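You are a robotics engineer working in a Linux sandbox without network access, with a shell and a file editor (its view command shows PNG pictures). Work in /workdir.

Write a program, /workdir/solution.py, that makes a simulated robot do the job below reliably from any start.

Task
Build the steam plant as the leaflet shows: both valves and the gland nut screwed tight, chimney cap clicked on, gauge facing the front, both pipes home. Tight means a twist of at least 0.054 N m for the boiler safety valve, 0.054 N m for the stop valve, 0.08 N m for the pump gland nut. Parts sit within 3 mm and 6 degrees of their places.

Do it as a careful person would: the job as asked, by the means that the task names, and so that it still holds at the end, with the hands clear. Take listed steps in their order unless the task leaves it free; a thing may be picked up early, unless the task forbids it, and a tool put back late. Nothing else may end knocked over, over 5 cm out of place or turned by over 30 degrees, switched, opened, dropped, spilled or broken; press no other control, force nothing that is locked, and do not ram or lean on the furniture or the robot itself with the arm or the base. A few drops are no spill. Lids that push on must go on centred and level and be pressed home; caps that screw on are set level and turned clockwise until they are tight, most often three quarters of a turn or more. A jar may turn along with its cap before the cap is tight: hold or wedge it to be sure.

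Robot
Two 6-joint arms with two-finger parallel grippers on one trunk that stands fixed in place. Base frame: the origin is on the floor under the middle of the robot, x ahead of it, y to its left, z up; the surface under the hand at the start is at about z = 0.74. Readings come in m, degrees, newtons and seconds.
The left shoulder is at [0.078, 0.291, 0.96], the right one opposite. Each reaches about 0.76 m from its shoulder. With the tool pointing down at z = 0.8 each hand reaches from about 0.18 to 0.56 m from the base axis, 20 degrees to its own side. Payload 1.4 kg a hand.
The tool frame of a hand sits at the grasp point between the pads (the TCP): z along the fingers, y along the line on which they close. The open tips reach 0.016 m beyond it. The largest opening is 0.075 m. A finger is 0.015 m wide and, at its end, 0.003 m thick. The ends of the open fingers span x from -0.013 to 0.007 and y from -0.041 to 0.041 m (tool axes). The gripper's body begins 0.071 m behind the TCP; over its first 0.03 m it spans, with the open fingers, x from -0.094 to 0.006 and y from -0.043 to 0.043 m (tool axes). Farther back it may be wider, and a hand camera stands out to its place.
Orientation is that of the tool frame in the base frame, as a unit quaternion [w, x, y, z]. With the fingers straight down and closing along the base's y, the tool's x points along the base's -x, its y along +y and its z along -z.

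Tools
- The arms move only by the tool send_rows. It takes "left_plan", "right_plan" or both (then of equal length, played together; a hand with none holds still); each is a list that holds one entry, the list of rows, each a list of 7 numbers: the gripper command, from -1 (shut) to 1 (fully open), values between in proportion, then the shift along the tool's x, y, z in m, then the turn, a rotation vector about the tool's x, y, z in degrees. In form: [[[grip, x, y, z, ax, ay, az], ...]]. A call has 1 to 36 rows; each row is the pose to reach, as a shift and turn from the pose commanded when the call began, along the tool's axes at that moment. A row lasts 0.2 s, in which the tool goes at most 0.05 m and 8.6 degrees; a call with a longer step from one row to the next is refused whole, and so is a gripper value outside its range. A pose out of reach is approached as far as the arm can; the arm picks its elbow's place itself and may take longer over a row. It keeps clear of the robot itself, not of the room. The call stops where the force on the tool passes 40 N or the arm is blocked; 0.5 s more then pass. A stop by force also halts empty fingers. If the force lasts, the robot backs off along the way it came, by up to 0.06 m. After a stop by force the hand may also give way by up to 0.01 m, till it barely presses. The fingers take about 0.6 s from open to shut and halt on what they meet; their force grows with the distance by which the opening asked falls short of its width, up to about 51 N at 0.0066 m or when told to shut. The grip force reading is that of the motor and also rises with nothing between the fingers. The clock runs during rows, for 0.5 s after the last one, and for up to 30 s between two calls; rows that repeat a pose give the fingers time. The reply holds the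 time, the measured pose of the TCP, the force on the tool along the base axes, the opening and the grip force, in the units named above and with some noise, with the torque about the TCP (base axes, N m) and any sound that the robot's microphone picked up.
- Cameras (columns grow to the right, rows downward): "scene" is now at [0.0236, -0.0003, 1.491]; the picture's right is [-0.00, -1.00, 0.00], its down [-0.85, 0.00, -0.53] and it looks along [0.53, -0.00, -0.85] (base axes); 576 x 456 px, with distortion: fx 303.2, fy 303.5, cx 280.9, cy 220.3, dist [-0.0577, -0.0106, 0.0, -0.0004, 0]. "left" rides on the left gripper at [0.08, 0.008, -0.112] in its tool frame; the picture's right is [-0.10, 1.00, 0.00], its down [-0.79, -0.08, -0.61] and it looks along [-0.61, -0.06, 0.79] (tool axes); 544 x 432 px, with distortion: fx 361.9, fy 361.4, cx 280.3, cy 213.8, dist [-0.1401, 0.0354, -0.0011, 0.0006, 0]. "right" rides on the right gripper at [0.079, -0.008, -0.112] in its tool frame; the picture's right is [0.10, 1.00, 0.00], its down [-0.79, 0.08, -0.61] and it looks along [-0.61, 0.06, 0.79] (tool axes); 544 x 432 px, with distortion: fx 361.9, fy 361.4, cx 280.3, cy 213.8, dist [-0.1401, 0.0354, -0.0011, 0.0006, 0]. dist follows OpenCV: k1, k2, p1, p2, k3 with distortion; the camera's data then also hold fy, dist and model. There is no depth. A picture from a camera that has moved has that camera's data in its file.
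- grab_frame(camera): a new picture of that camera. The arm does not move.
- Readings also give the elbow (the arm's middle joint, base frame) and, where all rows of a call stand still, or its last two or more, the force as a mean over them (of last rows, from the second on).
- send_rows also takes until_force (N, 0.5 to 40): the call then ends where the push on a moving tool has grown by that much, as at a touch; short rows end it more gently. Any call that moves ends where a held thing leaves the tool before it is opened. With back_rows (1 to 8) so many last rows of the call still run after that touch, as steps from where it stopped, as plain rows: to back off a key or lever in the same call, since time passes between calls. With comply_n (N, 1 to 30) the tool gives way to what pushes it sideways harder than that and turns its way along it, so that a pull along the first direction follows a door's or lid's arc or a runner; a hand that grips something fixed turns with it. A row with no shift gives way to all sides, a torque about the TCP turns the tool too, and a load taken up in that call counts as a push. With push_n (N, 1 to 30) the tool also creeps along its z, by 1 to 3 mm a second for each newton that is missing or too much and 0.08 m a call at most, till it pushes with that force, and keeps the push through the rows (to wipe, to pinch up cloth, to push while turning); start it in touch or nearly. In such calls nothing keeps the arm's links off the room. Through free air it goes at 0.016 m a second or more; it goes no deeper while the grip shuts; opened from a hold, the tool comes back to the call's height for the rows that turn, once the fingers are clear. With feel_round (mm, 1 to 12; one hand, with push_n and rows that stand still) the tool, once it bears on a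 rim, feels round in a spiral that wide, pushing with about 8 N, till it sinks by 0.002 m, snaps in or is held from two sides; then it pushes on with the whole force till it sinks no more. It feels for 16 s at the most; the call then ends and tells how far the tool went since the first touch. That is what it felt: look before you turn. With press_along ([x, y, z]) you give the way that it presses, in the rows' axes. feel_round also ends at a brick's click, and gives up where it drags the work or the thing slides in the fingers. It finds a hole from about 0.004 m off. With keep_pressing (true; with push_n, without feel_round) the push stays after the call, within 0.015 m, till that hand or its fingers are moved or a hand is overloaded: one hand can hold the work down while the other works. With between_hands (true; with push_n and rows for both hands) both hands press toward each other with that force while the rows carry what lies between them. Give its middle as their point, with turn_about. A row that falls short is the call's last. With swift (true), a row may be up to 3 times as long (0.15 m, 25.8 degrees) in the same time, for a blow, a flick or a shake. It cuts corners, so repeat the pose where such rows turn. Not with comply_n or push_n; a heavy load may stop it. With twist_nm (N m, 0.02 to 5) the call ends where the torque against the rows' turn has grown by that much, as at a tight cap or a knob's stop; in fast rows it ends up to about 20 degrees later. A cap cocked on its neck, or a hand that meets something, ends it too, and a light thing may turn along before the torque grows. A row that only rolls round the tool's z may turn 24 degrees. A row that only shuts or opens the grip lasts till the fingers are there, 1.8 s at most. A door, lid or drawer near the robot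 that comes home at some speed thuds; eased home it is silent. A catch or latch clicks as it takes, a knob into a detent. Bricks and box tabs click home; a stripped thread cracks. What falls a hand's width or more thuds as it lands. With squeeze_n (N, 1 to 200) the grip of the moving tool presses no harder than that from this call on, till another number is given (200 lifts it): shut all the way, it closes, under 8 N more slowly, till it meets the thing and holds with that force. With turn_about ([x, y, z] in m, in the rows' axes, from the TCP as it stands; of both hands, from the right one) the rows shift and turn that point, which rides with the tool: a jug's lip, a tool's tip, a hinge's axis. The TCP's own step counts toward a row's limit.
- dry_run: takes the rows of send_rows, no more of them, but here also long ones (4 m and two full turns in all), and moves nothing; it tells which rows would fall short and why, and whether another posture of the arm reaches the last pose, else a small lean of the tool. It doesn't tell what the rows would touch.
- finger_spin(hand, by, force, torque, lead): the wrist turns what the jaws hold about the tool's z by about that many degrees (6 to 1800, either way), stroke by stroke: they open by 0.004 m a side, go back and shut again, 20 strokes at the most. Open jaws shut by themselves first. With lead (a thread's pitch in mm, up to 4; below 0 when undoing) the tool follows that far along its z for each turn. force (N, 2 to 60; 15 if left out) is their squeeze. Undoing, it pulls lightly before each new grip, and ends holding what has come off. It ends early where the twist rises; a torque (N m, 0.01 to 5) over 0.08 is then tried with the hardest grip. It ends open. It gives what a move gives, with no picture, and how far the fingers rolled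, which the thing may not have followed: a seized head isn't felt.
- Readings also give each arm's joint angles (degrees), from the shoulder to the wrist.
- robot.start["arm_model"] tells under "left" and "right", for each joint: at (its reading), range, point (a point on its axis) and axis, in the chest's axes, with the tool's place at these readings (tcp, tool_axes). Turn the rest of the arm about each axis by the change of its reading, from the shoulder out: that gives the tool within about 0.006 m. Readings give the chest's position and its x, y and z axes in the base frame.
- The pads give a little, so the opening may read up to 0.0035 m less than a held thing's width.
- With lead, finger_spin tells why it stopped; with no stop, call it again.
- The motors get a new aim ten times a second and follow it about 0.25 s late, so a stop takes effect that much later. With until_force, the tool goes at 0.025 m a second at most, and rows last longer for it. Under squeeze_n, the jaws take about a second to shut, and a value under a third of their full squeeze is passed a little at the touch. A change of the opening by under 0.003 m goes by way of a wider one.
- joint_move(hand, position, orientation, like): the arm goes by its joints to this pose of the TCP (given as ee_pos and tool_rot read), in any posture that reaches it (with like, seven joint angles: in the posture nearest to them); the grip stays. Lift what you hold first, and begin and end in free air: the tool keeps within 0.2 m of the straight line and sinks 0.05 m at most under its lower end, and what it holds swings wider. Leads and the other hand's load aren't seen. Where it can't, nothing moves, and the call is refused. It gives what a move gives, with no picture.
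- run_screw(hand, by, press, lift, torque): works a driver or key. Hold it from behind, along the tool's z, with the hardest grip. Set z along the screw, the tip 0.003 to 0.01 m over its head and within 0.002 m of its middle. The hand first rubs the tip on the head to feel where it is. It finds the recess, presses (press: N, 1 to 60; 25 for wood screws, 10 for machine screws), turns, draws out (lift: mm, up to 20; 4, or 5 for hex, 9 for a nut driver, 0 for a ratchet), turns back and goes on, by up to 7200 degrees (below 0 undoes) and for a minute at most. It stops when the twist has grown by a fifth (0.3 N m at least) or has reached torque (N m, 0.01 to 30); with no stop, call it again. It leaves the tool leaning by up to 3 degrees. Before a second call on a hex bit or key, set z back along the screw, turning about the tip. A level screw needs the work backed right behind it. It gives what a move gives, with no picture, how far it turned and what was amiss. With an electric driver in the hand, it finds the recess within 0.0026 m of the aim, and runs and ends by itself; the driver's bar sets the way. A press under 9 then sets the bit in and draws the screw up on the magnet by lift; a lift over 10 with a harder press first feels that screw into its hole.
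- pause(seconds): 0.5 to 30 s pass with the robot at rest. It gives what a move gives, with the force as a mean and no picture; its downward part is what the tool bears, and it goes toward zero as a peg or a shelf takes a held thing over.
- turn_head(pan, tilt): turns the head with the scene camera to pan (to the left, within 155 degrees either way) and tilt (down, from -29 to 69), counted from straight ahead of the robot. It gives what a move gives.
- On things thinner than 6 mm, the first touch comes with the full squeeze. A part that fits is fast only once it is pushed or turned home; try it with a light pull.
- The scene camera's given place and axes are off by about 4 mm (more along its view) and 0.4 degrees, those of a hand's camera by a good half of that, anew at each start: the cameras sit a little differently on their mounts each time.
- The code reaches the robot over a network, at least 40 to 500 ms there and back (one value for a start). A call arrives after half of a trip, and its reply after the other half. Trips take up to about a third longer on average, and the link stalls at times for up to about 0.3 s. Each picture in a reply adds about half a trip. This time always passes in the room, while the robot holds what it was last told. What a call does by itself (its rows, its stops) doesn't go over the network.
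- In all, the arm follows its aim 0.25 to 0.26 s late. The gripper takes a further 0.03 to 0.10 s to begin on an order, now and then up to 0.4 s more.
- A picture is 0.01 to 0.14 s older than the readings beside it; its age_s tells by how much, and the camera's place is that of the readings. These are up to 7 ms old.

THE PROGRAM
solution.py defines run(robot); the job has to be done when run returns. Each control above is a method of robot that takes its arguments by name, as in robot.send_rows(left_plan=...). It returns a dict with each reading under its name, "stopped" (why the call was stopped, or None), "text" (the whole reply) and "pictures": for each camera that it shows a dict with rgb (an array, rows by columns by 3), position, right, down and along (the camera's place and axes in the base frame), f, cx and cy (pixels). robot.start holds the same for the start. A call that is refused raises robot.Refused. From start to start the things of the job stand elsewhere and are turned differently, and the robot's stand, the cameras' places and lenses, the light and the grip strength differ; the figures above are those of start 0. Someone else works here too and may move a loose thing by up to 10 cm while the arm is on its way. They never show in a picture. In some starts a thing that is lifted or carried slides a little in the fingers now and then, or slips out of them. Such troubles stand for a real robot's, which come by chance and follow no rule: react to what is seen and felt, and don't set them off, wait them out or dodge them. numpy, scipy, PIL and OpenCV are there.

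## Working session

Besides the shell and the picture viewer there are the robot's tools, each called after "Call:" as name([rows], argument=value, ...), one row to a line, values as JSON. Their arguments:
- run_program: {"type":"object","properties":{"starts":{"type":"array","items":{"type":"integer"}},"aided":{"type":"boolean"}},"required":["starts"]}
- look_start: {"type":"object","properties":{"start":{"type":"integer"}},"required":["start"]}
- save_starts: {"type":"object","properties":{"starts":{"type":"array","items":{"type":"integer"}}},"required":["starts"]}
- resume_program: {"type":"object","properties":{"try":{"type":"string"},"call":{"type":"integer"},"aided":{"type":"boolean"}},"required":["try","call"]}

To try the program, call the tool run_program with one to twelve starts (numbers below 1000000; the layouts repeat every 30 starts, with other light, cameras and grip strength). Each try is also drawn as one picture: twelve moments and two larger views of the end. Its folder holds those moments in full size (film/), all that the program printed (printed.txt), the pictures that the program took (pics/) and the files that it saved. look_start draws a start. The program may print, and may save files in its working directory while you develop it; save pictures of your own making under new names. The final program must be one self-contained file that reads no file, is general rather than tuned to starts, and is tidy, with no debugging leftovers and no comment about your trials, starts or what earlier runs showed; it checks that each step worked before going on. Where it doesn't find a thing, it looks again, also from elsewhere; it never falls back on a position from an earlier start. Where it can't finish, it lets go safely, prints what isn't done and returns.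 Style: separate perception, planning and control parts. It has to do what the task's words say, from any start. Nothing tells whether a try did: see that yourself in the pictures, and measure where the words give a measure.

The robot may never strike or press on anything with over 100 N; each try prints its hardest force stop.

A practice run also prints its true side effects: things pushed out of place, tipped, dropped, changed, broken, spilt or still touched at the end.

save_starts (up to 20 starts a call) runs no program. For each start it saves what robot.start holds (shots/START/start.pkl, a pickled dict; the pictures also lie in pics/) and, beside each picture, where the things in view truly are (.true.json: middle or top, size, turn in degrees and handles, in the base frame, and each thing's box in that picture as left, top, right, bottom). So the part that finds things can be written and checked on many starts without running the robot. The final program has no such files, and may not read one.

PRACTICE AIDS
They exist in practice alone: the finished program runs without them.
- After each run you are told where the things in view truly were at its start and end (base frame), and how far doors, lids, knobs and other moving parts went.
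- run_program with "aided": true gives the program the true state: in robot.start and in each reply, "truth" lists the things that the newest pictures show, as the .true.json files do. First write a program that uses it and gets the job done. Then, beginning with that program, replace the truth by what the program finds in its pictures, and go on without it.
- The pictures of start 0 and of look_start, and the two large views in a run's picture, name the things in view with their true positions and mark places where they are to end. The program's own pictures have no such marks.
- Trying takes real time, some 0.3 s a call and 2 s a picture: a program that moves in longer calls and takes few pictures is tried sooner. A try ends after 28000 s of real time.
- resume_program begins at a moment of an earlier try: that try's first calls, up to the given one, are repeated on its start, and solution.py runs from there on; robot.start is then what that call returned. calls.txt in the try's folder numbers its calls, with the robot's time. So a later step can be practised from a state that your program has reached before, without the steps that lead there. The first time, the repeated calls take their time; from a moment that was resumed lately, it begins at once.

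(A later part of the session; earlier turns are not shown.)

```bash
cd /workdir; cat src/32_space.py; cat src/34_route.py; cat src/36_sight.py
```

```text
# =============================================================================
# Planning: free space and paths
# =============================================================================

CELL = 1.5 * MM
MAP_LOW, MAP_SIZE = np.array([0.15, -0.75]), np.array([620, 1040])
MARGINS = np.array([0, 1, 2, 4, 8, 14]) * CELL
TRANSIT_MARGIN, CRUISE = MARGINS[-1], 0.1
FINGERS = {side: finger_shape(side) for side in (1, -1)}
SLIDERS = {side: slider_shape(side) for side in (1, -1)}
PALM, CAMERA = palm_shape(), camera_shape()
LINK_RADII = np.array([70, 70, 70, 55, 58, 58, 58, 65]) * MM
GRIPPER_BALLS = np.array([(-44, 0, -166, 68), (-44, 0, -125, 45), (-70, 30, -78, 36), (-70, -30, -78, 36),
                          (-15, 30, -78, 42), (-15, -30, -78, 42), (-25, 0, -35, 45), (0, 0, -5, 38),
                          (40, 0, -118, 15), (87, 0, -121, 22)]) * MM
ARM_GAP, STAND_GAP = 20 * MM, 8 * MM


def thinned(points, step):
    return points[np.unique(np.floor(points / step), axis=0, return_index=True)[1]]


def padded(shape):
    return thinned(shape.skin + 4 * MM * shape.skin_normal, 14 * MM)


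FINGER_CLOUD = np.vstack([FINGERS[1].hull, thinned(FINGERS[1].skin[FINGERS[1].skin[:, 2] > -0.02], 5 * MM),
                          thinned(FINGERS[1].skin[FINGERS[1].skin[:, 2] <= -0.02], 10 * MM)])
PALM_CLOUD, CAMERA_CLOUD, SLIDER_CLOUD = padded(PALM), padded(CAMERA), padded(SLIDERS[1])


def gripper_cloud(model, opening):
    """Points on the gripper and its camera, in the tool frame."""
    half = np.vstack([FINGER_CLOUD, SLIDER_CLOUD[SLIDER_CLOUD[:, 1] > 0]]) + Y_AXIS * opening / 2
    return np.vstack([half, half * [1, -1, 1], PALM_CLOUD, carry(model.mount, CAMERA_CLOUD)])


def gripper_balls(tools):
    return GRIPPER_BALLS[:, :3] @ np.swapaxes(tools[..., :3, :3], -1, -2) + tools[..., None, :3, 3]


def arm_balls(model, angles):
    """Centres and radii of balls that enclose an arm."""
    tool, places, _ = model.chain(angles)
    links = [places[..., i, :] * (1 - share) + places[..., i + 1, :] * share
             for i in (1, 2) for share in (0.25, 0.5, 0.75, 1)]
    return np.concatenate([np.stack(links, -2), gripper_balls(tool)], -2), np.r_[LINK_RADII, GRIPPER_BALLS[:, 3]]


def stand_gap(model, tools):
    """The least distance between a gripper and the robot's stand: its plate and the arm's column."""
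    x, y, z = np.moveaxis(gripper_balls(tools) - model.base[:3, 3], -1, 0)
    plate = np.hypot((x - 0.1).clip(0), (z + 0.098).clip(0))
    column = np.sqrt(x ** 2 + y ** 2 + (z + 0.035).clip(0) ** 2) - 0.085
    return (np.minimum(plate, column) - GRIPPER_BALLS[:, 3]).min(-1)


def arm_gap(model, angles, other_model, other_angles):
    """The least distance between two arms."""
    (ours, our_radii), (theirs, their_radii) = arm_balls(model, angles), arm_balls(other_model, other_angles)
    apart = np.linalg.norm(ours[..., None, :] - theirs, axis=-1)
    return (apart - our_radii[:, None] - their_radii).min((-1, -2))


class Space:
    """Height maps of the things on the table, grown by each of the margins."""

    def __init__(self, scene, without=(), also=()):
        self.things = [scene.leaflet, *scene.holders, *also]
        self.things += [body for body in scene.parts.values() if body not in without]
        pins = BEDPLATE.skin[BEDPLATE.skin[:, 2] > 8 * MM]
        points = np.vstack([carry(body.world, body.shape.skin) for body in self.things]
                           + [carry(scene.bedplate.world, pins)])
        heights = np.zeros(MAP_SIZE, np.float32)
        np.maximum.at(heights.reshape(-1), self.cells(points), points[:, 2])
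        self.maps = []
        for step in np.round(np.diff(MARGINS) / CELL).astype(int):
            disc = cv2.getStructuringElement(cv2.MORPH_ELLIPSE, (2 * step + 1,) * 2)
            heights = cv2.dilate(heights, disc) + np.float32(step * CELL)
            self.maps.append(heights.reshape(-1))
        grid = np.stack(np.meshgrid(*map(np.arange, MAP_SIZE // 2), indexing="ij"), -1) * 2 * CELL
        floor = cv2.dilate(np.float32(scene.ground(grid + MAP_LOW + CELL)), np.ones((3, 3)))
        self.floor = np.kron(floor, np.ones((2, 2), np.float32)).reshape(-1)

    @staticmethod
    def cells(points):
        row, column = (np.int32((points[..., i] - MAP_LOW[i]) / CELL).clip(0, MAP_SIZE[i] - 1) for i in (0, 1))
        return row * MAP_SIZE[1] + column

    def measure(self, poses, cloud):
        """For each pose of a point cloud, the margin it keeps from things and its height over the floor."""
        margins, heights = [np.zeros(0)], [np.zeros(0)]
        for first in range(0, len(poses), 300):
            batch = np.float32(poses[first:first + 300])
            points = np.float32(cloud) @ np.swapaxes(batch[:, :3, :3], 1, 2) + batch[:, None, :3, 3]
            cells, z = self.cells(points).reshape(-1), points[..., 2].reshape(-1)
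            level, near = np.full(len(batch), len(self.maps)), np.arange(len(z))
            for i in reversed(range(len(self.maps))):
                near = near[z[near] < self.maps[i][cells[near]]]
                level[near // len(cloud)] = i
            margins.append(MARGINS[level])
            heights.append((z - self.floor[cells]).reshape(len(batch), -1).min(1))
        return np.concatenate(margins), np.concatenate(heights)

    def room(self, poses, cloud):
        return np.minimum(*self.measure(poses, cloud))


def fine_path(corners, step=1.5 * DEG):
    return np.vstack([corners[0]] + [np.linspace(a, b, int(abs(b - a).max() / step) + 2)[1:]
                                     for a, b in zip(corners, corners[1:])])


def plan_path(space, model, start, goal, cloud, other_model, other_angles):
    """Joint angles that lead from start to goal clear of things and of the other arm, or None."""
    ends = np.array([start, goal])
    end_tools = model.tool(ends)
    end_room, end_height = (np.maximum(value, 0) - MM for value in space.measure(end_tools, cloud))
    least_gap = min(ARM_GAP, arm_gap(model, ends, other_model, other_angles).min() - 5 * MM)
    least_stand_gap = min(STAND_GAP, stand_gap(model, end_tools).min() - 3 * MM)

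    def clear(corners):
        path = fine_path(corners)
        tools = model.tool(path)
        apart = tools[:, None, :3, 3] - end_tools[:, :3, 3]
        away = np.linalg.norm(apart, axis=2) + 0.1 * abs(path[:, None] - ends).max(2) - 0.02
        aside = np.linalg.norm(apart[..., :2], axis=2) - 0.04
        room, height = space.measure(tools, cloud)
        return ((room >= (end_room + 0.2 * away.clip(0)).min(1).clip(max=TRANSIT_MARGIN - MM)).all()
                and (height > (end_height * 0.7 + 0.6 * aside.clip(0)).min(1).clip(max=CRUISE)).all()
                and stand_gap(model, tools).min() > least_stand_gap
                and arm_gap(model, path, other_model, other_angles).min() > least_gap)

    def raised(angles):
        """The arm lifted by its shoulder, and drawn in by its elbow."""
        options = [angles + np.array([0, -up - pull, pull, -0.3 * pull, 0, 0]) * DEG
                   for up, pull in ((0, 0), (5, 0), (10, 0), (18, 0), (28, 0), (8, 15), (15, 25), (25, 30))]
        return [via for via in options[1:] if model.leeway(via) > DEG and clear([angles, via])] + [angles]

    routes = [[start, a, b, goal] for a, b in itertools.product(raised(start), raised(goal))]
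    routes.sort(key=lambda route: abs(np.diff(route, axis=0)[:, :4]).max(1).sum())
    for route in routes:
        if clear(route[1:3]):
            return fine_path(route)
    rng = np.random.default_rng(0)
    for _ in range(150):
        route = list(routes[rng.integers(len(routes))])
        route.insert(2, ends.mean(0) + rng.normal([0, -25, 10, 0, 0, 0], 20) * DEG)
        if model.leeway(route[2]) > DEG and clear(route[1:4]):
            return fine_path(route)
    return None

# =============================================================================
# Planning: grasps, and routes from grasp to grasp
# =============================================================================

WIDEST = 75 * MM
JAW_PLAY = 6 * MM
SHALLOWEST = 13
PAD_X = -2 * MM
BACK_OFF = 30 * MM
HOVER = 14 * MM
SPINS, PITCHES = np.arange(0, 360, 15), np.arange(-180, 180, 10)
ROOM_COST = (np.inf, 3.0, 1.2, 0.4, 0.1, 0.0)
TRANSFER_COST, BARRED_COST = 3.0, 5.0
FIRST_STROKE = 45 * DEG


def open_for(width, play=JAW_PLAY):
    return np.minimum(width + 2 * play, WIDEST)


def levelled(place):
    """A round part's pose, spun about its axis till its y is level."""
    return place @ turn(UP, heading(place[2, :2]))


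class Grasps:
    """The tool's poses on a part. Those of one family hold it alike, as it is round."""

    def __init__(self, kind):
        poses, rows, families = [], [], {}
        skin = thinned(kind.shape.skin, 3 * MM)
        for grip in kind.grips:
            frame = pose(basis(grip.axis), np.array(grip.at) * MM)
            depths = np.linspace(grip.depth, SHALLOWEST, 3 if grip.depth < 9 else 2)
            for spin, pitch, depth in itertools.product(grip.spins or SPINS, PITCHES, depths):
                tool = frame @ pose(tool_rotation(spin * DEG, pitch * DEG)) @ shift(-PAD_X, 0, -depth * MM)
                if self.fits(carry(inverse(tool), skin), grip.width * MM):
                    key = (id(grip), pitch, depth, spin * (kind.symmetry != ROUND))
                    poses.append(tool)
                    rows.append((grip.width * MM, grip.cost + 0.2 * (depth - grip.depth),
                                 families.setdefault(key, len(families))))
        self.poses, (self.width, self.cost, self.family) = np.array(poses), np.array(rows).T

    def add_held(self, kind, tool, width):
        """Adds the grasp in which a hand now holds the part, as a family of its own."""
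        spins = SPINS * DEG if kind.symmetry == ROUND else [0]
        self.poses = np.vstack([self.poses, [turn(UP, spin) @ tool for spin in spins]])
        self.width, self.cost, self.family = (
            np.r_[column, np.full(len(spins), value)] for column, value in (
                (self.width, width), (self.cost, 3.0), (self.family, self.family.max() + 1)))

    @staticmethod
    def fits(points, width):
        """Whether the jaws close on the part and nothing else of it is in the gripper's way."""
        x, y, z = points[:, 0] / MM, abs(points[:, 1]) / MM, points[:, 2] / MM
        back = np.interp(z, (-55, -13, 16), (-63, -31, -9))
        outer = open_for(width) / 2 / MM + np.interp(z, (-55, -13, 16), (26, 9, 5))
        finger = (z < 17.5) & (x > back) & (x < 9) & (y > width / 2 / MM + 1.2) & (y < outer)
        return not (finger | (z < -58) & (x < 12)).any()


@dataclass
class Station:
    """A pose where a part may be picked or put; it is entered from lift above."""
    place: np.ndarray
    lift: float = 15 * MM
    entry: float = 0.0
    cost: float = 0.0
    final: bool = False
    stroke: float = 0.0
    shy: float = 0.0
    play: float = JAW_PLAY
    prices: np.ndarray = None
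    checked: bool = False


@dataclass
class Leg:
    """One transfer: a hand, the tool's poses on the part at either end, and where the part goes."""
    hand: object
    pick: np.ndarray
    put: np.ndarray
    width: float
    origin: Station
    station: Station


def posture_cost(model, angles, tools):
    leeway = model.leeway(angles) / DEG
    cost = (2 * (1 - leeway / 16).clip(0) ** 2 + (angles[..., 4] / (55 * DEG)) ** 2
            + 0.5 * (angles[..., 5] / (100 * DEG)) ** 2)
    return np.where((leeway > 3) & (stand_gap(model, tools) > STAND_GAP), cost, np.inf)


def room_cost(space, tools, cloud):
    margin, height = space.measure(tools, cloud)
    return np.where(height > 0.8 * MM, np.take(ROOM_COST, np.searchsorted(MARGINS, margin)), np.inf)


class Router:
    """Finds the cheapest chain of transfers that takes a part to its seat."""

    def __init__(self, scene, hands, kind, barred=()):
        self.scene, self.hands, self.kind, self.barred = scene, hands, kind, barred
        self.grasps = Grasps(kind)

    def seats(self, scene):
        kind, seat = self.kind, scene.seat_of(self.kind)
        return [Station(seat @ shift(z=shy) @ twin, kind.rim - shy + HOVER, kind.entry * MM, shy / MM,
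                        True, FIRST_STROKE * (kind.thread > 0), shy, kind.play * MM)
                for twin in kind.twins for shy in np.unique(np.linspace(0, kind.shy * MM, 3))]

    def stopovers(self, body, space):
        """Where the part could be put down to be gripped anew: free spots of the board, or its holder."""
        kind, scene = self.kind, self.scene
        rests = resting_poses(kind)
        stations, attitudes = [], turned_poses(kind, rests[0], 30 * DEG) * kind.stands
        if (body.world[2, 2] < 0.7 or body.parent and not kind.stands) and len(rests) > 1:
            lying = [rest for rest in rests if abs(rest[2, 2]) < 0.7] or rests[1:]
            nearest = max(lying, key=lambda rest: rest[2, :3] @ body.world[2, :3])
            attitudes += turned_poses(kind, nearest, 30 * DEG)
        if kind.name in HOLDERS_ON_BOARD and not kind.stands:
            depth = (CUP if kind.name == "ram" else HOLDER).high[2] - 3 * MM
            headings = np.arange(0, 360, 180 if kind.symmetry == 2 else 15 if kind.symmetry else 360)
            stations += [Station(scene.in_holder(kind.name) @ turn(UP, angle * DEG), depth + HOVER,
                                 depth, cost=1.5) for angle in headings]
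        for spot, cost in self.free_spots(space):
            stations += [Station(shift(*spot) @ attitude, cost=cost + (attitude[2, 2] < 0.9))
                         for attitude in attitudes]
        return stations

    def free_spots(self, space):
        reach = np.ptp(self.kind.shape.hull, axis=0)[:2 if self.kind.stands else 3].max() / 2
        grid = np.array(list(itertools.product(np.arange(-34, 35), np.arange(-14, 15), [0.9]))) * 0.01
        spots = carry(self.scene.board.world, grid)
        spots = spots[(self.scene.inset(spots, self.scene.board) > reach + 8 * MM)
                      & (self.scene.inset(spots, self.scene.bedplate) < -reach - 8 * MM)]
        things = np.vstack([carry(body.world, body.shape.skin[::4]) for body in space.things])
        free = cKDTree(things[:, :2]).query(spots[:, :2])[0] - reach
        chosen = []
        while free.max() > 12 * MM and len(chosen) < 14:
            best = np.argmax(free.clip(max=0.045) - 0.1 * spots[:, 0] * (free > 12 * MM) + (free > 12 * MM))
            chosen.append((spots[best], 30 * max(0.04 - free[best], 0)))
            free[np.linalg.norm(spots - spots[best], axis=1) < 0.07] = 0
        return chosen

    def price(self, station):
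        """The cost of each grasp at a station for each hand, as far as the arm's reach decides."""
        tools = station.place @ self.grasps.poses
        lean = np.arccos(-tools[:, 2, 2].clip(-1, 1))
        station.prices = np.full((len(self.hands), len(tools)), np.inf)
        for hand, prices in zip(self.hands, station.prices):
            index = np.flatnonzero((lean < 92 * DEG) & (tools[:, 2, 3] + 0.2 * tools[:, 2, 0] > 0.6))
            prices[index] = self.grasps.cost[index] / 2 + station.cost / 2 + (
                (lean[index] / (50 * DEG)) ** 2 * (1 if station.entry else 0.3))
            for moved in self.sweep(station, tools):
                index = index[np.isfinite(prices[index])]
                angles = hand.model.solve(moved[index], exact=False)
                prices[index] += posture_cost(hand.model, angles, moved[index]) / 3
        for hand, tool in self.barred:
            alike = ((tools[:, :3, :3] * tool[:3, :3]).sum((1, 2)) > 2.8) & (
                np.linalg.norm(tools[:, :3, 3] - tool[:3, 3], axis=1) < 25 * MM)
            station.prices[self.hands.index(hand), alike] += BARRED_COST

    @staticmethod
    def sweep(station, tools):
        poses = [tools, tools @ shift(z=-BACK_OFF), shift(z=station.lift) @ tools]
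        if station.stroke:
            poses.append(turn(UP, -station.stroke, station.place[:3, 3]) @ tools)
        return poses

    def check(self, station, space):
        """Adds to a station's prices what the things around it cost."""
        tools = station.place @ self.grasps.poses
        for (hand, prices), width in itertools.product(zip(self.hands, station.prices),
                                                       np.unique(self.grasps.width)):
            cloud = gripper_cloud(hand.model, open_for(width, station.play))
            worst = np.zeros(len(tools))
            for moved in self.sweep(station, tools)[::-1]:
                index = np.flatnonzero(np.isfinite(prices + worst) & (self.grasps.width == width))
                worst[index] = np.maximum(worst[index], room_cost(space, moved[index], cloud))
            prices += worst
        station.checked = True

    def cheapest(self, stations, direct=True):
        """The cheapest chain from the first station to a seat, as (hand, family, station) steps."""
        order = np.argsort(self.grasps.family, kind="stable")
        starts = np.flatnonzero(np.diff(self.grasps.family[order], prepend=-1))
        prices = np.array([np.minimum.reduceat(station.prices[:, order], starts, axis=1).ravel()
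                           for station in stations])
        value = np.array([0 if station.final else np.inf for station in stations])
        for _ in range(4):
            onward = prices[1:] + value[1:, None] + TRANSFER_COST
            value = np.minimum(value, (prices + onward.min(0)).min(1))
        options = onward if direct else np.where(value[1:, None] > 0, onward, np.inf)
        cost, chain, here = (prices[0] + options.min(0)).min(), [], 0
        while np.isfinite(cost) and not stations[here].final and len(chain) < 4:
            choice = np.argmin(prices[here] + options.min(0))
            here, options = 1 + options[:, choice].argmin(), onward
            chain.append((*divmod(choice, len(starts)), stations[here]))
        return cost, chain

    def origin(self, body, space):
        """The station that a route starts from; a held part has only the grasp that it is in."""
        holder = next((hand for hand in self.hands if hand.load is body), None)
        if holder:
            self.grasps.add_held(self.kind, inverse(body.local), holder.load_width)
            held = np.outer([hand is holder for hand in self.hands], self.grasps.family == self.grasps.family[-1])
            return Station(body.world, prices=np.where(held, 0, np.inf))
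        if self.kind.symmetry == ROUND:
            body.local = levelled(body.local)
        station = Station(body.world, self.scene.lift_for(body),
                          play=self.kind.play * MM if self.scene.near_seat(body) else JAW_PLAY)
        self.price(station)
        self.check(station, space)
        return station

    def leg(self, origin, hand, family, station):
        pick, put = (np.argmin(end.prices[hand] + np.where(self.grasps.family == family, 0, np.inf))
                     for end in (origin, station))
        return Leg(self.hands[hand], self.grasps.poses[pick], self.grasps.poses[put],
                   self.grasps.width[pick], origin, station)

    def first_leg(self, body, future=None):
        """The first transfer of the cheapest route, or None if there is no route.

        With a future scene, the route leads to a stopover now and to the seat only then."""
        space = Space(self.scene, [body])
        stations = [self.origin(body, space)] + self.seats(future or self.scene)
        if future:
            space = Space(self.scene, [body], future.seated)
        for station in stations[1:]:
            self.price(station)
            self.check(station, Space(future, [future.parts[body.name]]) if future else space)
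        cost, chain = self.cheapest(stations, not future)
        if cost > 2.4 * TRANSFER_COST:
            for station in self.stopovers(body, space):
                self.price(station)
                stations.append(station)
            cost, chain = self.cheapest(stations, not future)
            while any(not station.checked for _, _, station in chain):
                for _, _, station in chain:
                    if not station.checked:
                        self.check(station, space)
                cost, chain = self.cheapest(stations, not future)
        return self.leg(stations[0], *chain[0]) if chain else None

    def way_down(self, body):
        """The transfer that lays a held part on the board just as it is held, or None."""
        space, rot = Space(self.scene, [body]), body.world[:3, :3]
        origin, centred = self.origin(body, space), pose(rot, -rot @ body.shape.middle)
        stations = [Station(self.scene.set_down(body.shape, shift(*spot) @ turn(UP, yaw) @ centred), cost=cost)
                    for spot, cost in self.free_spots(space) for yaw in np.arange(0, 360, 45) * DEG]
        for station in stations:
            self.price(station)
            station.prices += origin.prices
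        while stations and np.isfinite((best := min(stations, key=lambda s: s.prices.min())).prices.min()):
            if best.checked:
                return self.leg(origin, best.prices.min(1).argmin(), self.grasps.family[-1], best)
            self.check(best, space)
        return None

# =============================================================================
# Planning: where to look from
# =============================================================================

LINK = Shape(20 * MM, 20 * MM).rod(WHITE, 42, -40, 300).done()
SIGHT = unit([0, -0.14, 1])
GAZES = np.array([tool_rotation(*np.array(angles) * DEG) for angles in itertools.product(
    range(-60, 61, 15), range(-20, 71, 10), range(-90, 91, 30))])
DISTANCES = (0.19, 0.22, 0.26, 0.31, 0.38, 0.46)


def gripper_bodies(tool, opening):
    bodies = [Body("palm", PALM, np.eye(4), tool)]
    for side in (1, -1):
        place = shift(y=side * opening / 2)
        bodies += [Body("finger", FINGERS[side], place, tool),
                   Body("slider", SLIDERS[side], place, tool)]
    return bodies


def arm_bodies(model, angles, opening):
    """The gripper, its camera and the long links."""
    tool, places, _ = model.chain(angles)
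    links = [Body("link", LINK, pose(basis(b - a), a)) for a, b in zip(places[1:3], places[2:4])]
    return gripper_bodies(Frame(tool), opening) + links + [Body("camera", CAMERA, tool @ model.mount)]


def viewpoints(model, target):
    """Motor angles and camera poses from which a hand's camera looks at a point."""
    rots = rotation(UP * heading(target - model.base[:3, 3])) @ GAZES
    tools = np.tile(np.eye(4), (len(DISTANCES), len(rots), 1, 1))
    tools[..., :3, :3] = rots
    tools[..., :3, 3] = [target - rots @ carry(model.mount, SIGHT * distance) for distance in DISTANCES]
    tools = tools.reshape(-1, 4, 4)
    return model.solve(tools), tools


def plan_view(space, hand, marks, hiding, other_model, other_path, eyes=(), slope=30 * DEG):
    """Motor angles for a hand to see the marks from, across the other eyes' sight, or None."""
    model, target = hand.model, marks.mean(0)
    angles, tools = viewpoints(model, target)
    sights = (tools @ model.mount)[:, :3, 3] - target
    cost = (0.5 * posture_cost(model, angles, tools) + 12 * np.linalg.norm(sights, axis=1)
            + ((np.arcsin(unit(sights)[:, 2]) - slope) / (25 * DEG)) ** 2
            + 0.3 * abs(angles - hand.angles).max(1))
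    for eye in eyes:
        cost += 0.6 / (np.sin(angle_between(sights, eye - target)) ** 2 + 0.02)
    order = np.argsort(cost)[:min(np.isfinite(cost).sum(), 900)]
    for other_angles in other_path:
        order = order[arm_gap(model, angles[order], other_model, other_angles) > ARM_GAP + 10 * MM]
    order = order[space.room(tools[order], gripper_cloud(model, WIDEST)) > 11 * MM]
    best, least = None, np.inf
    for i in order[:60]:
        if cost[i] < least:
            camera = Camera(hand.optics, tools[i] @ model.mount)
            seen = camera.sees(marks, hiding + gripper_bodies(Frame(tools[i]), WIDEST)).mean()
            if seen > 0.2 and cost[i] + 6 * (1 - seen) < least:
                best, least = angles[i], cost[i] + 6 * (1 - seen)
    return best
```

```bash
cd /workdir; cat src/30_arm.py; cat src/14_hand_shape.py; cat src/00_geometry.py; cat dev/harness.py
```

```text
# =============================================================================
# Planning: the model of an arm
# =============================================================================

JOINT_AXES = (2, 1, 1, 1, 0, 2)
LINKS = np.array([(20, 0, 0), (0, 0, 264), (245, 0, 60), (0, 0, -74), (0, 0, 0),
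                  (-44, 0, -166.3)]) * MM
FLIP = np.diag([-1.0, 1.0, -1.0])
UPPER_ARM, FOREARM = np.linalg.norm(LINKS[1]), np.linalg.norm(LINKS[2])
FOREARM_SLANT = np.arctan2(LINKS[2, 0], LINKS[2, 2])
MASSES = (0, 1.47, 1.0, 0, 0.85, 0.9)
MASS_SHARES = (0, 0.5, 0.5, 0, 0, 0.4)
COMPLIANCE = np.array([0, 0.04, 0.02, 0.34, 1.33, 0]) * DEG
LEAST_ELBOW_BEND = 16 * DEG

# The errors of an arm: its stand (6), its joints' zeros (6) and its camera's mount (6).
STAND, ZEROS, MOUNT = slice(0, 6), slice(6, 12), slice(12, 18)
ERROR_MEAN = np.r_[0, 0, 0, 0, -0.95 * DEG, 0, np.zeros(6), 0, 0, 0, -0.3 * DEG, 0, 0]
ERROR_SPREAD = np.r_[np.array([9, 6, 5]) * MM, np.array([0.3, 0.5, 0.4]) * DEG,
                     np.array([0.4, 0.4, 0.6, 2.3, 2.3, 2.6]) * DEG,
                     np.full(3, 2.5 * MM), np.full(3, 0.25 * DEG)]


def axis_rotations(axis, angles):
    out = np.zeros(np.shape(angles) + (3, 3))
    i, j = (axis + 1) % 3, (axis + 2) % 3
    out[..., axis, axis] = 1
    out[..., i, i] = out[..., j, j] = np.cos(angles)
    out[..., j, i] = np.sin(angles)
    out[..., i, j] = -out[..., j, i]
    return out


def forward(base, angles):
    """The tool's poses, the joints' places (the TCP last) and their axes, for joint angles."""
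    angles = np.asarray(angles)
    rot = np.broadcast_to(base[:3, :3], angles.shape[:-1] + (3, 3))
    places, axes = [np.broadcast_to(base[:3, 3], angles.shape[:-1] + (3,))], []
    for joint, (axis, link) in enumerate(zip(JOINT_AXES, LINKS)):
        axes.append(rot[..., axis])
        rot = rot @ axis_rotations(axis, angles[..., joint])
        places.append(places[-1] + rot @ link)
    tool = np.zeros(angles.shape[:-1] + (4, 4))
    tool[..., :3, :3], tool[..., :3, 3], tool[..., 3, 3] = rot @ FLIP, places[-1], 1
    return tool, np.stack(places, -2), np.stack(axes, -2)


def backward(base, tools):
    """The elbow-up joint angles for tool poses; beyond reach the elbow is straight."""
    local = inverse(base) @ tools
    rot = local[..., :3, :3] @ FLIP
    wrist = local[..., :3, 3] - rot @ LINKS[5]
    yaw = np.arctan2(wrist[..., 1], wrist[..., 0])
    rot = axis_rotations(2, -yaw) @ rot
    lean = np.arctan2(rot[..., 0, 2], rot[..., 2, 2])
    out = np.hypot(wrist[..., 0], wrist[..., 1]) - LINKS[3, 2] * np.sin(lean) - LINKS[0, 0]
    up = wrist[..., 2] - LINKS[3, 2] * np.cos(lean)
    bend = np.arccos(np.clip((out ** 2 + up ** 2 - UPPER_ARM ** 2 - FOREARM ** 2)
                             / (2 * UPPER_ARM * FOREARM), -1, 1))
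    shoulder = np.arctan2(out, up) - np.arctan2(FOREARM * np.sin(bend),
                                                UPPER_ARM + FOREARM * np.cos(bend))
    elbow = bend - FOREARM_SLANT
    return np.stack([yaw, shoulder, elbow, lean - shoulder - elbow,
                     -np.arcsin(np.clip(rot[..., 1, 2], -1, 1)),
                     np.arctan2(rot[..., 1, 0], rot[..., 1, 1])], -1)


def sag(angles):
    """How far the weight of the arm bends each joint past its motor."""
    _, places, axes = forward(np.eye(4), angles)
    centres = places[..., :-1, :] + np.diff(places, axis=-2) * np.array(MASS_SHARES)[:, None]
    weights = 9.81 * np.array(MASSES)[:, None]
    moment = np.cumsum((centres * weights)[..., ::-1, :], -2)[..., ::-1, :]
    lever = moment - places[..., :-1, :] * np.cumsum(weights[::-1], 0)[::-1]
    return COMPLIANCE * dot(cross(lever, -UP), axes)


def quaternion_pose(position, quaternion):
    return pose(Rotation.from_quat(np.roll(quaternion, -1)).as_matrix(), position)


def camera_pose(picture):
    axes = np.array([picture["right"], picture["down"], picture["along"]]).T
    return pose(Rotation.from_matrix(axes).as_matrix(), picture["position"])


class ArmModel:
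    """An arm as its motors read it, and the estimate of how the true arm differs from that."""

    def __init__(self, side, start):
        self.side = side
        model = start["arm_model"][side]
        chest = camera_pose(dict(zip(("right", "down", "along"), start["chest axes"]),
                                 position=start["chest position"]))
        self.base = chest @ shift(*model["point"][0][:2], model["point"][1][2])
        ends = [self.angles(readings) for readings in np.transpose(model["range"])]
        self.low, self.high = np.minimum(*ends), np.maximum(*ends)
        self.low[2] = LEAST_ELBOW_BEND - FOREARM_SLANT
        self.mount = inverse(self.read_pose(start)) @ camera_pose(start["pictures"][side])
        self.error, self.covariance = ERROR_MEAN.copy(), np.diag(ERROR_SPREAD ** 2)

    def angles(self, readings):
        sign = 1 if self.side == "left" else -1
        return ((np.delete(readings, 2) - [0, 0, 90, 90, 90, 0]) * [-sign, 1, 1, 1, sign, sign]) * DEG

    def read_pose(self, reply):
        return quaternion_pose(reply[self.side + "_ee_pos"], reply[self.side + "_tool_rot"])

    def read_angles(self, reply):
        """The joint angles, refined by the more finely rounded tool position."""
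        angles = self.angles(reply[self.side + "_joint angles"])
        tool, places, axes = forward(self.base, angles)
        lever = cross(axes, places[-1] - places[:-1]).T
        miss = reply[self.side + "_ee_pos"] - tool[:3, 3]
        return angles + lever.T @ np.linalg.solve(lever @ lever.T + 0.005 * np.eye(3), miss)

    def chain(self, angles, error=None):
        error = self.error if error is None else error
        return forward(self.base @ twist_to_pose(error[STAND]), angles + error[ZEROS] + sag(angles))

    def tool(self, angles):
        """The true pose of the tool at these motor angles."""
        return self.chain(angles)[0]

    def solve(self, tools, exact=True):
        """The motor angles that truly bring the tool to these poses."""
        angles = backward(self.base @ twist_to_pose(self.error[STAND]), tools)
        return angles - self.error[ZEROS] - (sag(angles) if exact else 0)

    def leeway(self, angles):
        """The distance to the nearest joint limit; below zero a pose is out of reach."""
        low = self.low - self.error[ZEROS] * [0, 0, 1, 0, 0, 0]
        return np.minimum(angles - low, self.high - angles).min(-1)

    def camera_mount(self, error=None):
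        return self.mount @ twist_to_pose((self.error if error is None else error)[MOUNT])

    def camera(self, angles, error=None):
        return self.chain(angles, error)[0] @ self.camera_mount(error)

    def expect(self, predict):
        """A pose that depends on the errors, its derivative by them and its covariance."""
        centre, step = predict(self.error), 1e-5
        jacobian = np.transpose([twist_between(centre, predict(self.error + step * one)) / step
                                 for one in np.eye(len(self.error))])
        return centre, jacobian, jacobian @ self.covariance @ jacobian.T

    def learn(self, jacobian, spread, correction, remaining):
        """Takes in a pose that a fit moved by correction, from covariance spread to remaining."""
        gain = self.covariance @ jacobian.T @ np.linalg.inv(spread)
        self.error = self.error + gain @ correction
        self.covariance = self.covariance - gain @ (spread - remaining) @ gain.T

# The gripper in its tool frame; a finger's y counts outward from its pad.

def finger_shape(side, tip=16.2, tip_back=-7, tip_front=5.3, tip_inner=0.7, tip_thick=3.6, waist=-13.3,
                 waist_back=-29.3, waist_inner=0.9, waist_thick=7.2, heel=-54.5, heel_back=-61.3,
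                 heel_inner=2.3, heel_thick=24.2, front=7.2, root=-66):
    def section(z, x, y):
        return [(a, side * b, z) for a in x for b in y]

    joint = section(waist, (waist_back, front), (waist_inner, waist_thick))
    shape = Shape(1.2 * MM, 4 * MM)
    shape.convex(BLACK, joint + section(tip, (tip_back, tip_front), (tip_inner, tip_thick)), crease=0)
    shape.convex(BLACK, joint + [corner for z in (heel, root) for corner in section(
        z, (heel_back, front), (heel_inner, heel_thick))], crease=0).done()
    height = shape.edges[:, 2] / MM
    shape.edges = shape.edges[(abs(height - waist) > 0.01) & (height > heel + 10)]
    return shape


def slider_shape(side):
    across = (-88, 7) if side > 0 else (-94, 1)
    return Shape(5 * MM, 6 * MM).box(BLACK, across, (-37 * side, 24 * side), (-73, -64)).done()


def palm_shape():
    shape = Shape(5 * MM, 6 * MM).box(BLACK, (-94, 7), (-43, 43), (-101, -71))
    shape.convex(BLACK, [(-44 + 36 * np.cos(a), 36 * np.sin(a), z) for z in (-101, -200)
                         for a in np.arange(8) * np.pi / 4])
    return shape.done()


def camera_shape():
    return Shape(5 * MM, 6 * MM).box(BLACK, (-15, 15), (-15, 15), (-28, 2)).done()
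"""Builds the model steam plant with two arms.

Perception fits solid models of the parts to the edges in the pictures.
Planning searches grasps, regrasps and clear paths with a model of the arms.
Control servos a held part onto its seat, watched by both hand cameras.
"""
import contextlib
import copy
import itertools
from dataclasses import dataclass, field

import cv2
import numpy as np
from scipy.spatial import ConvexHull, cKDTree
from scipy.spatial.transform import Rotation

cv2.setNumThreads(1)

# =============================================================================
# Geometry
# =============================================================================

MM = 1e-3
DEG = np.pi / 180
X_AXIS, Y_AXIS, UP = np.eye(3)


def unit(v):
    v = np.asarray(v, float)
    return v / np.maximum(np.linalg.norm(v, axis=-1, keepdims=True), 1e-12)


def cross(a, b):
    a, b = np.asarray(a), np.asarray(b)
    return np.stack([a[..., 1] * b[..., 2] - a[..., 2] * b[..., 1],
                     a[..., 2] * b[..., 0] - a[..., 0] * b[..., 2],
                     a[..., 0] * b[..., 1] - a[..., 1] * b[..., 0]], -1)


def dot(a, b):
    return np.einsum("...i,...i->...", a, b)


def rotation(vector):
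    return cv2.Rodrigues(np.asarray(vector, float))[0]


def rotation_vector(matrix):
    return Rotation.from_matrix(matrix).as_rotvec()


def pose(rot=None, at=(0, 0, 0)):
    out = np.eye(4)
    if rot is not None:
        out[:3, :3] = rot
    out[:3, 3] = at
    return out


def shift(x=0.0, y=0.0, z=0.0):
    return pose(at=(x, y, z))


def turn(axis, angle, about=(0, 0, 0)):
    rot = rotation(np.asarray(axis, float) * angle)
    return pose(rot, about - rot @ np.asarray(about, float))


def inverse(frame):
    rot = frame[:3, :3].T
    return pose(rot, -rot @ frame[:3, 3])


def carry(frame, points):
    return np.asarray(points) @ frame[:3, :3].T + frame[:3, 3]


def twist_to_pose(twist):
    return pose(rotation(twist[3:]), twist[:3])


def twist_between(a, b):
    """The shift and turn that lead from pose a to pose b, in a's axes."""
    step = inverse(a) @ b
    return np.r_[step[:3, 3], rotation_vector(step[:3, :3])]


def blend(a, b, share):
    return a @ twist_to_pose(twist_between(a, b) * share)


def angle_between(a, b):
    return np.arccos(np.clip(dot(unit(a), unit(b)), -1, 1))


def align(a, b):
    """The least rotation that takes direction a to direction b."""
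    axis = cross(a, b)
    if np.linalg.norm(axis) < 1e-9:
        axis = basis(a)[:, 0]
    return rotation(unit(axis) * angle_between(a, b))


def spun_like(place, other):
    """A pose, spun about its z to come nearest to another."""
    rot = place[:3, :3].T @ other[:3, :3]
    return place @ turn(UP, np.arctan2(rot[1, 0] - rot[0, 1], rot[0, 0] + rot[1, 1]))


def basis(z):
    z = unit(z)
    x = X_AXIS if abs(z[0]) < 0.9 else Y_AXIS
    x = unit(x - z * (x @ z))
    return np.stack([x, cross(z, x), z], 1)


def heading(vector):
    return np.arctan2(vector[1], vector[0])


def wrap(angle):
    return (angle + np.pi) % (2 * np.pi) - np.pi


def tool_rotation(yaw, pitch, roll=0.0):
    """Fingers down, then leant by pitch toward the heading yaw, then rolled."""
    return (rotation(UP * yaw) @ rotation(-Y_AXIS * pitch) @ np.diag([-1.0, 1.0, -1.0])
            @ rotation(UP * roll))

"""dev harness: logging, checkpoints, annotated crops"""
import re,os,sys,time,pickle,glob,traceback
os.environ['OPENBLAS_NUM_THREADS']='1'
from viz import *
import S
TN={v.replace('_',' ').replace('nut','gland nut'):k for k,v in NAMES.items()}
class Dev:
    def __init__(s,robot,n=0):
        s._r=robot; s.start=robot.start; s.Refused=robot.Refused; s.n=n; s.truth={}; s.f=open('log.txt','w'); s.T=None; s.ims=[]; s.t0=time.time(); s.sim=0; s.wait=0; s.pics=0
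        os.makedirs('m',exist_ok=True); s._up(robot.start); G['dev']=s
    def _up(s,r):
        for t in r.get('truth',[]): s.truth[t['name']]=t
    def log(s,*a): print(re.sub(' +',' ',' '.join(map(str,(f'[{s.n}]',*a,G.pop('looks',''))))).replace('[ ','[').replace(' ]',']'),file=s.f,flush=True)
    def __getattr__(s,name):
        if name.startswith('_'): raise AttributeError(name)
        def f(**k):
            t=time.time(); r=getattr(s._r,name)(**k); s.wait+=time.time()-t; s._up(r); s.n+=1; s.sim=r.get('t',s.sim); s.pics+=name=='grab_frame'
            if name!='grab_frame':
                extra=[l for l in r['text'].split('\n') if not l.startswith(('t:','left_','right_','chest','head pan','left joints','right joints'))]
                if extra: s.log('TEXT',extra)
            return r
        return f
    def stats(s): return f'calls {s.n} pics {s.pics} sim {s.sim:.0f}s real {time.time()-s.t0:.0f}s waiting {s.wait:.0f}s cpu {time.process_time():.0f}s'
    def checkpoint(s,B,**k):
        r=B.rig.robot; B.rig.robot=None; pickle.dump((B,k),open(f'm/ck{s.n}.pkl','wb')); B.rig.robot=r
    def flush(s,tag):
        if s.ims: cv2.imwrite(f'm/{tag}.jpg',sheet(s.ims,min(6,len(s.ims)))); s.ims=[]
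G={}
def resume(robot,folder,n):
    B,k=pickle.load(open(f'/workdir/runs/{folder}/m/ck{n}.pkl','rb')); B.rig.robot=Dev(robot,n); G.update(k); G['scene']=B.scene; return B
def log(*a): G['dev'].log(*a)
def crop_view(v,body,extra=(),label='',size=260):
    sc=G['scene']; outs=[Outline(v,b,sc.bodies(),spacing=3) for b in (body,*extra)]
    G['dev'].ims.append(draw(v,outs,body.middle,body.shape.radius*1.2+.012,size,label=f"{G['dev'].n} {label}"))
def wrap_method(cls,name,after=None,before=None):
    old=getattr(cls,name)
    def f(self,*a,**k):
        if before: before(self,*a,**k)
        try: r=old(self,*a,**k)
        except Trouble as e:
            log('TROUBLE in',name,e); raise
        if after: after(self,r,*a,**k)
        return r
    setattr(cls,name,f)
_read=Hand.read
def read(h,reply):
    h.force=np.array(reply.get(h.side+'_mean force',reply[h.side+'_contact_force'])); h.torque=np.array(reply[h.side+'_torque']); _read(h,reply)
Hand.read=read
def state(h):
    T=G.get('T'); o=f'{h.side[0]} gap {h.opening*1e3:.1f} F{h.force.round(0)} '
    if T is not None and T.hand is h:
        if h.load:
            g=T.target; w=h.load.world
            o+=f' off{((w-g)[:3,3]*1e3).round(1)} rot{(rotation_vector(w[:3,:3]@g[:3,:3].T)/DEG).round(1)}'
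        else: o+=f' tcp-part{((h.pose-T.respin(T.body.world,h.pose@inverse(T.leg.pick))@T.leg.pick)[:3,3]*1e3).round(1)}'
    return o
wrap_method(Hand,'send',lambda h,r,aims,*a,**k: log(len(aims),state(h)))
def _t(T,r,*a,**k):
    G['T']=T; G['scene']=T.scene; z=(T.station.place@T.leg.put)[:3,2]; y=(T.body.world@T.leg.pick)[:3,2]
    log('=== LEG',T.kind.name,T.hand.side,'final' if T.station.final else T.station.place[:3,3],f'shy {T.station.shy*1e3:.0f}' if T.station.shy else '',f'pick {np.arccos(-y[2])/DEG:.0f}@{heading(y)/DEG:.0f} put {np.arccos(-z[2])/DEG:.0f}@{heading(z)/DEG:.0f} width {T.leg.width*1e3:.0f}')
wrap_method(Transfer,'__init__',_t)
_look=Watcher.look
def look(self,hand):
    G['scene']=self.scene; p=hand.pose.copy(); v=_look(self,hand); G.setdefault('views',[]).append(v); del G['views'][:-4]
    G['looks']=G.get('looks','')+(f" {hand.side[0]}{((hand.pose-p)[:3,3]*1e3).round(1)}" if abs(hand.pose-p).max()>0 else ' UNREGISTERED'); return v
Watcher.look=look
_sight=Watcher.sight
def sight(self,hand,body,*a,**k):
    p=body.middle
    try: return _sight(self,hand,body,*a,**k)
    finally: log('sight',body.name,f'q {body.quality:.2f} moved',((body.middle-p)*1e3).round(1)); crop_view(G['views'][-1],body,label=f'sight {body.quality:.2f}')
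Watcher.sight=sight
_measure=Watcher.measure
def measure(self,hand,observer,base=None,*a,**k):
    b=hand.load; p=b.local.copy(); pb=base.world.copy() if base else None; vs=_measure(self,hand,observer,base,*a,**k); d=b.local@inverse(p)
    log('measure',b.name,f'q {b.quality:.2f} in hand',(d[:3,3]*1e3).round(1),(rotation_vector(d[:3,:3])/DEG).round(1),'base',(twist_between(pb,base.world)*np.repeat([1e3,1/DEG],3)).round(1) if base else '',[round(Outline(v,base,self.scene.bodies()).support(),2) for v in vs] if base else '',state(hand),truth(b.name))
    for v in vs: crop_view(v,b,[base] if base else [],f'{b.quality:.2f}')
    return vs
Watcher.measure=measure
def truth(name):
    t=G['dev'].truth.get(TN[name]); return t and f"TRUE {t['centre']} yaw {t['yaw']} tilt {t.get('tilt')} z {t['foot_top_z']}"
START=int(os.getcwd().split('start')[-1]) if '_start' in os.getcwd() else None
_seated=Watcher.shows_seated
def shows_seated(self,kind,views):
    r=_seated(self,kind,views); b=self.scene.parts[kind.name]; base=self.scene.base_of(kind)
    log('CONFIRM',kind.name,r,f'q {b.quality:.2f} base q',[round(Outline(v,base,self.scene.bodies()).support(),2) for v in views],(twist_between(self.scene.seat_like(kind,b.world),b.world)*np.repeat([1e3,1/DEG],3)).round(1),truth(kind.name))
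    for v in views: crop_view(v,b,[],f'confirm {b.quality:.2f}')
    return r
Watcher.shows_seated=shows_seated
_run=Transfer.run
def t_run(T):
    if G.get('B'): G['dev'].checkpoint(G['B'],T=T)
    try: _run(T)
    except Trouble as e: log('TROUBLE',e,truth(T.kind.name)); raise
    finally: G['dev'].flush(f"{G['dev'].n}_{T.kind.name.replace(' ','_')}"); log('END',G['dev'].stats())
Transfer.run=t_run
wrap_method(Transfer,'regrip',before=lambda T,*a: log('stroke end',T.hand.torque,'lag',(rotation_vector(forward(T.hand.model.base,T.hand.angles)[0][:3,:3]@forward(T.hand.model.base,T.hand.aim-T.hand.lead)[0][:3,:3].T)/DEG).round(1)))
wrap_method(Watcher,'find_again',lambda W,r,k: log('FOUND',k.name,W.scene.parts[k.name].middle*1e3,f'q {W.scene.parts[k.name].quality:.2f}',truth(k.name)))
def guarded(f):
    def run(robot):
        try: f(robot)
        except Exception: log(traceback.format_exc()); print(traceback.format_exc()[-600:])
        G['dev'].flush('last'); print(G['dev'].stats())
    return run

S.print=lambda *a: log('NOTE',*a)
def full(robot,names=None):
    D=Dev(robot); failed=[]
    try:
        B=Builder(Rig(D)); G['scene']=B.scene; G['B']=B
        B.watcher.find_parts(list(KINDS),B.watcher.survey())
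        pickle.dump((B.scene,[h.model for h in B.rig.hands]),open(f'/tmp/scene{START%30}.pkl','wb'))
        log('NOTE found',{n:round(b.quality,2) for n,b in B.scene.parts.items() if b.quality<.75},'missing',[n for n in KINDS if n not in B.scene.parts])
        kinds=[KINDS[n] for n in names or KINDS]
        for k in kinds: B.stage(k)
        for k in kinds:
            if k.base in failed or k.name=='lid' and 'strainer' in failed or k.name=='ram' and 'gland nut' in failed: failed.append(k.name); continue
            try: B.fit(k)
            except Trouble: failed.append(k.name); B.lay_down()
        B.finish()
    except Exception: log(traceback.format_exc()); print(traceback.format_exc()[-400:])
    D.flush('last'); D.checkpoint(B); log('NOTE failed',failed,D.stats()); print('failed',failed,D.stats())
```

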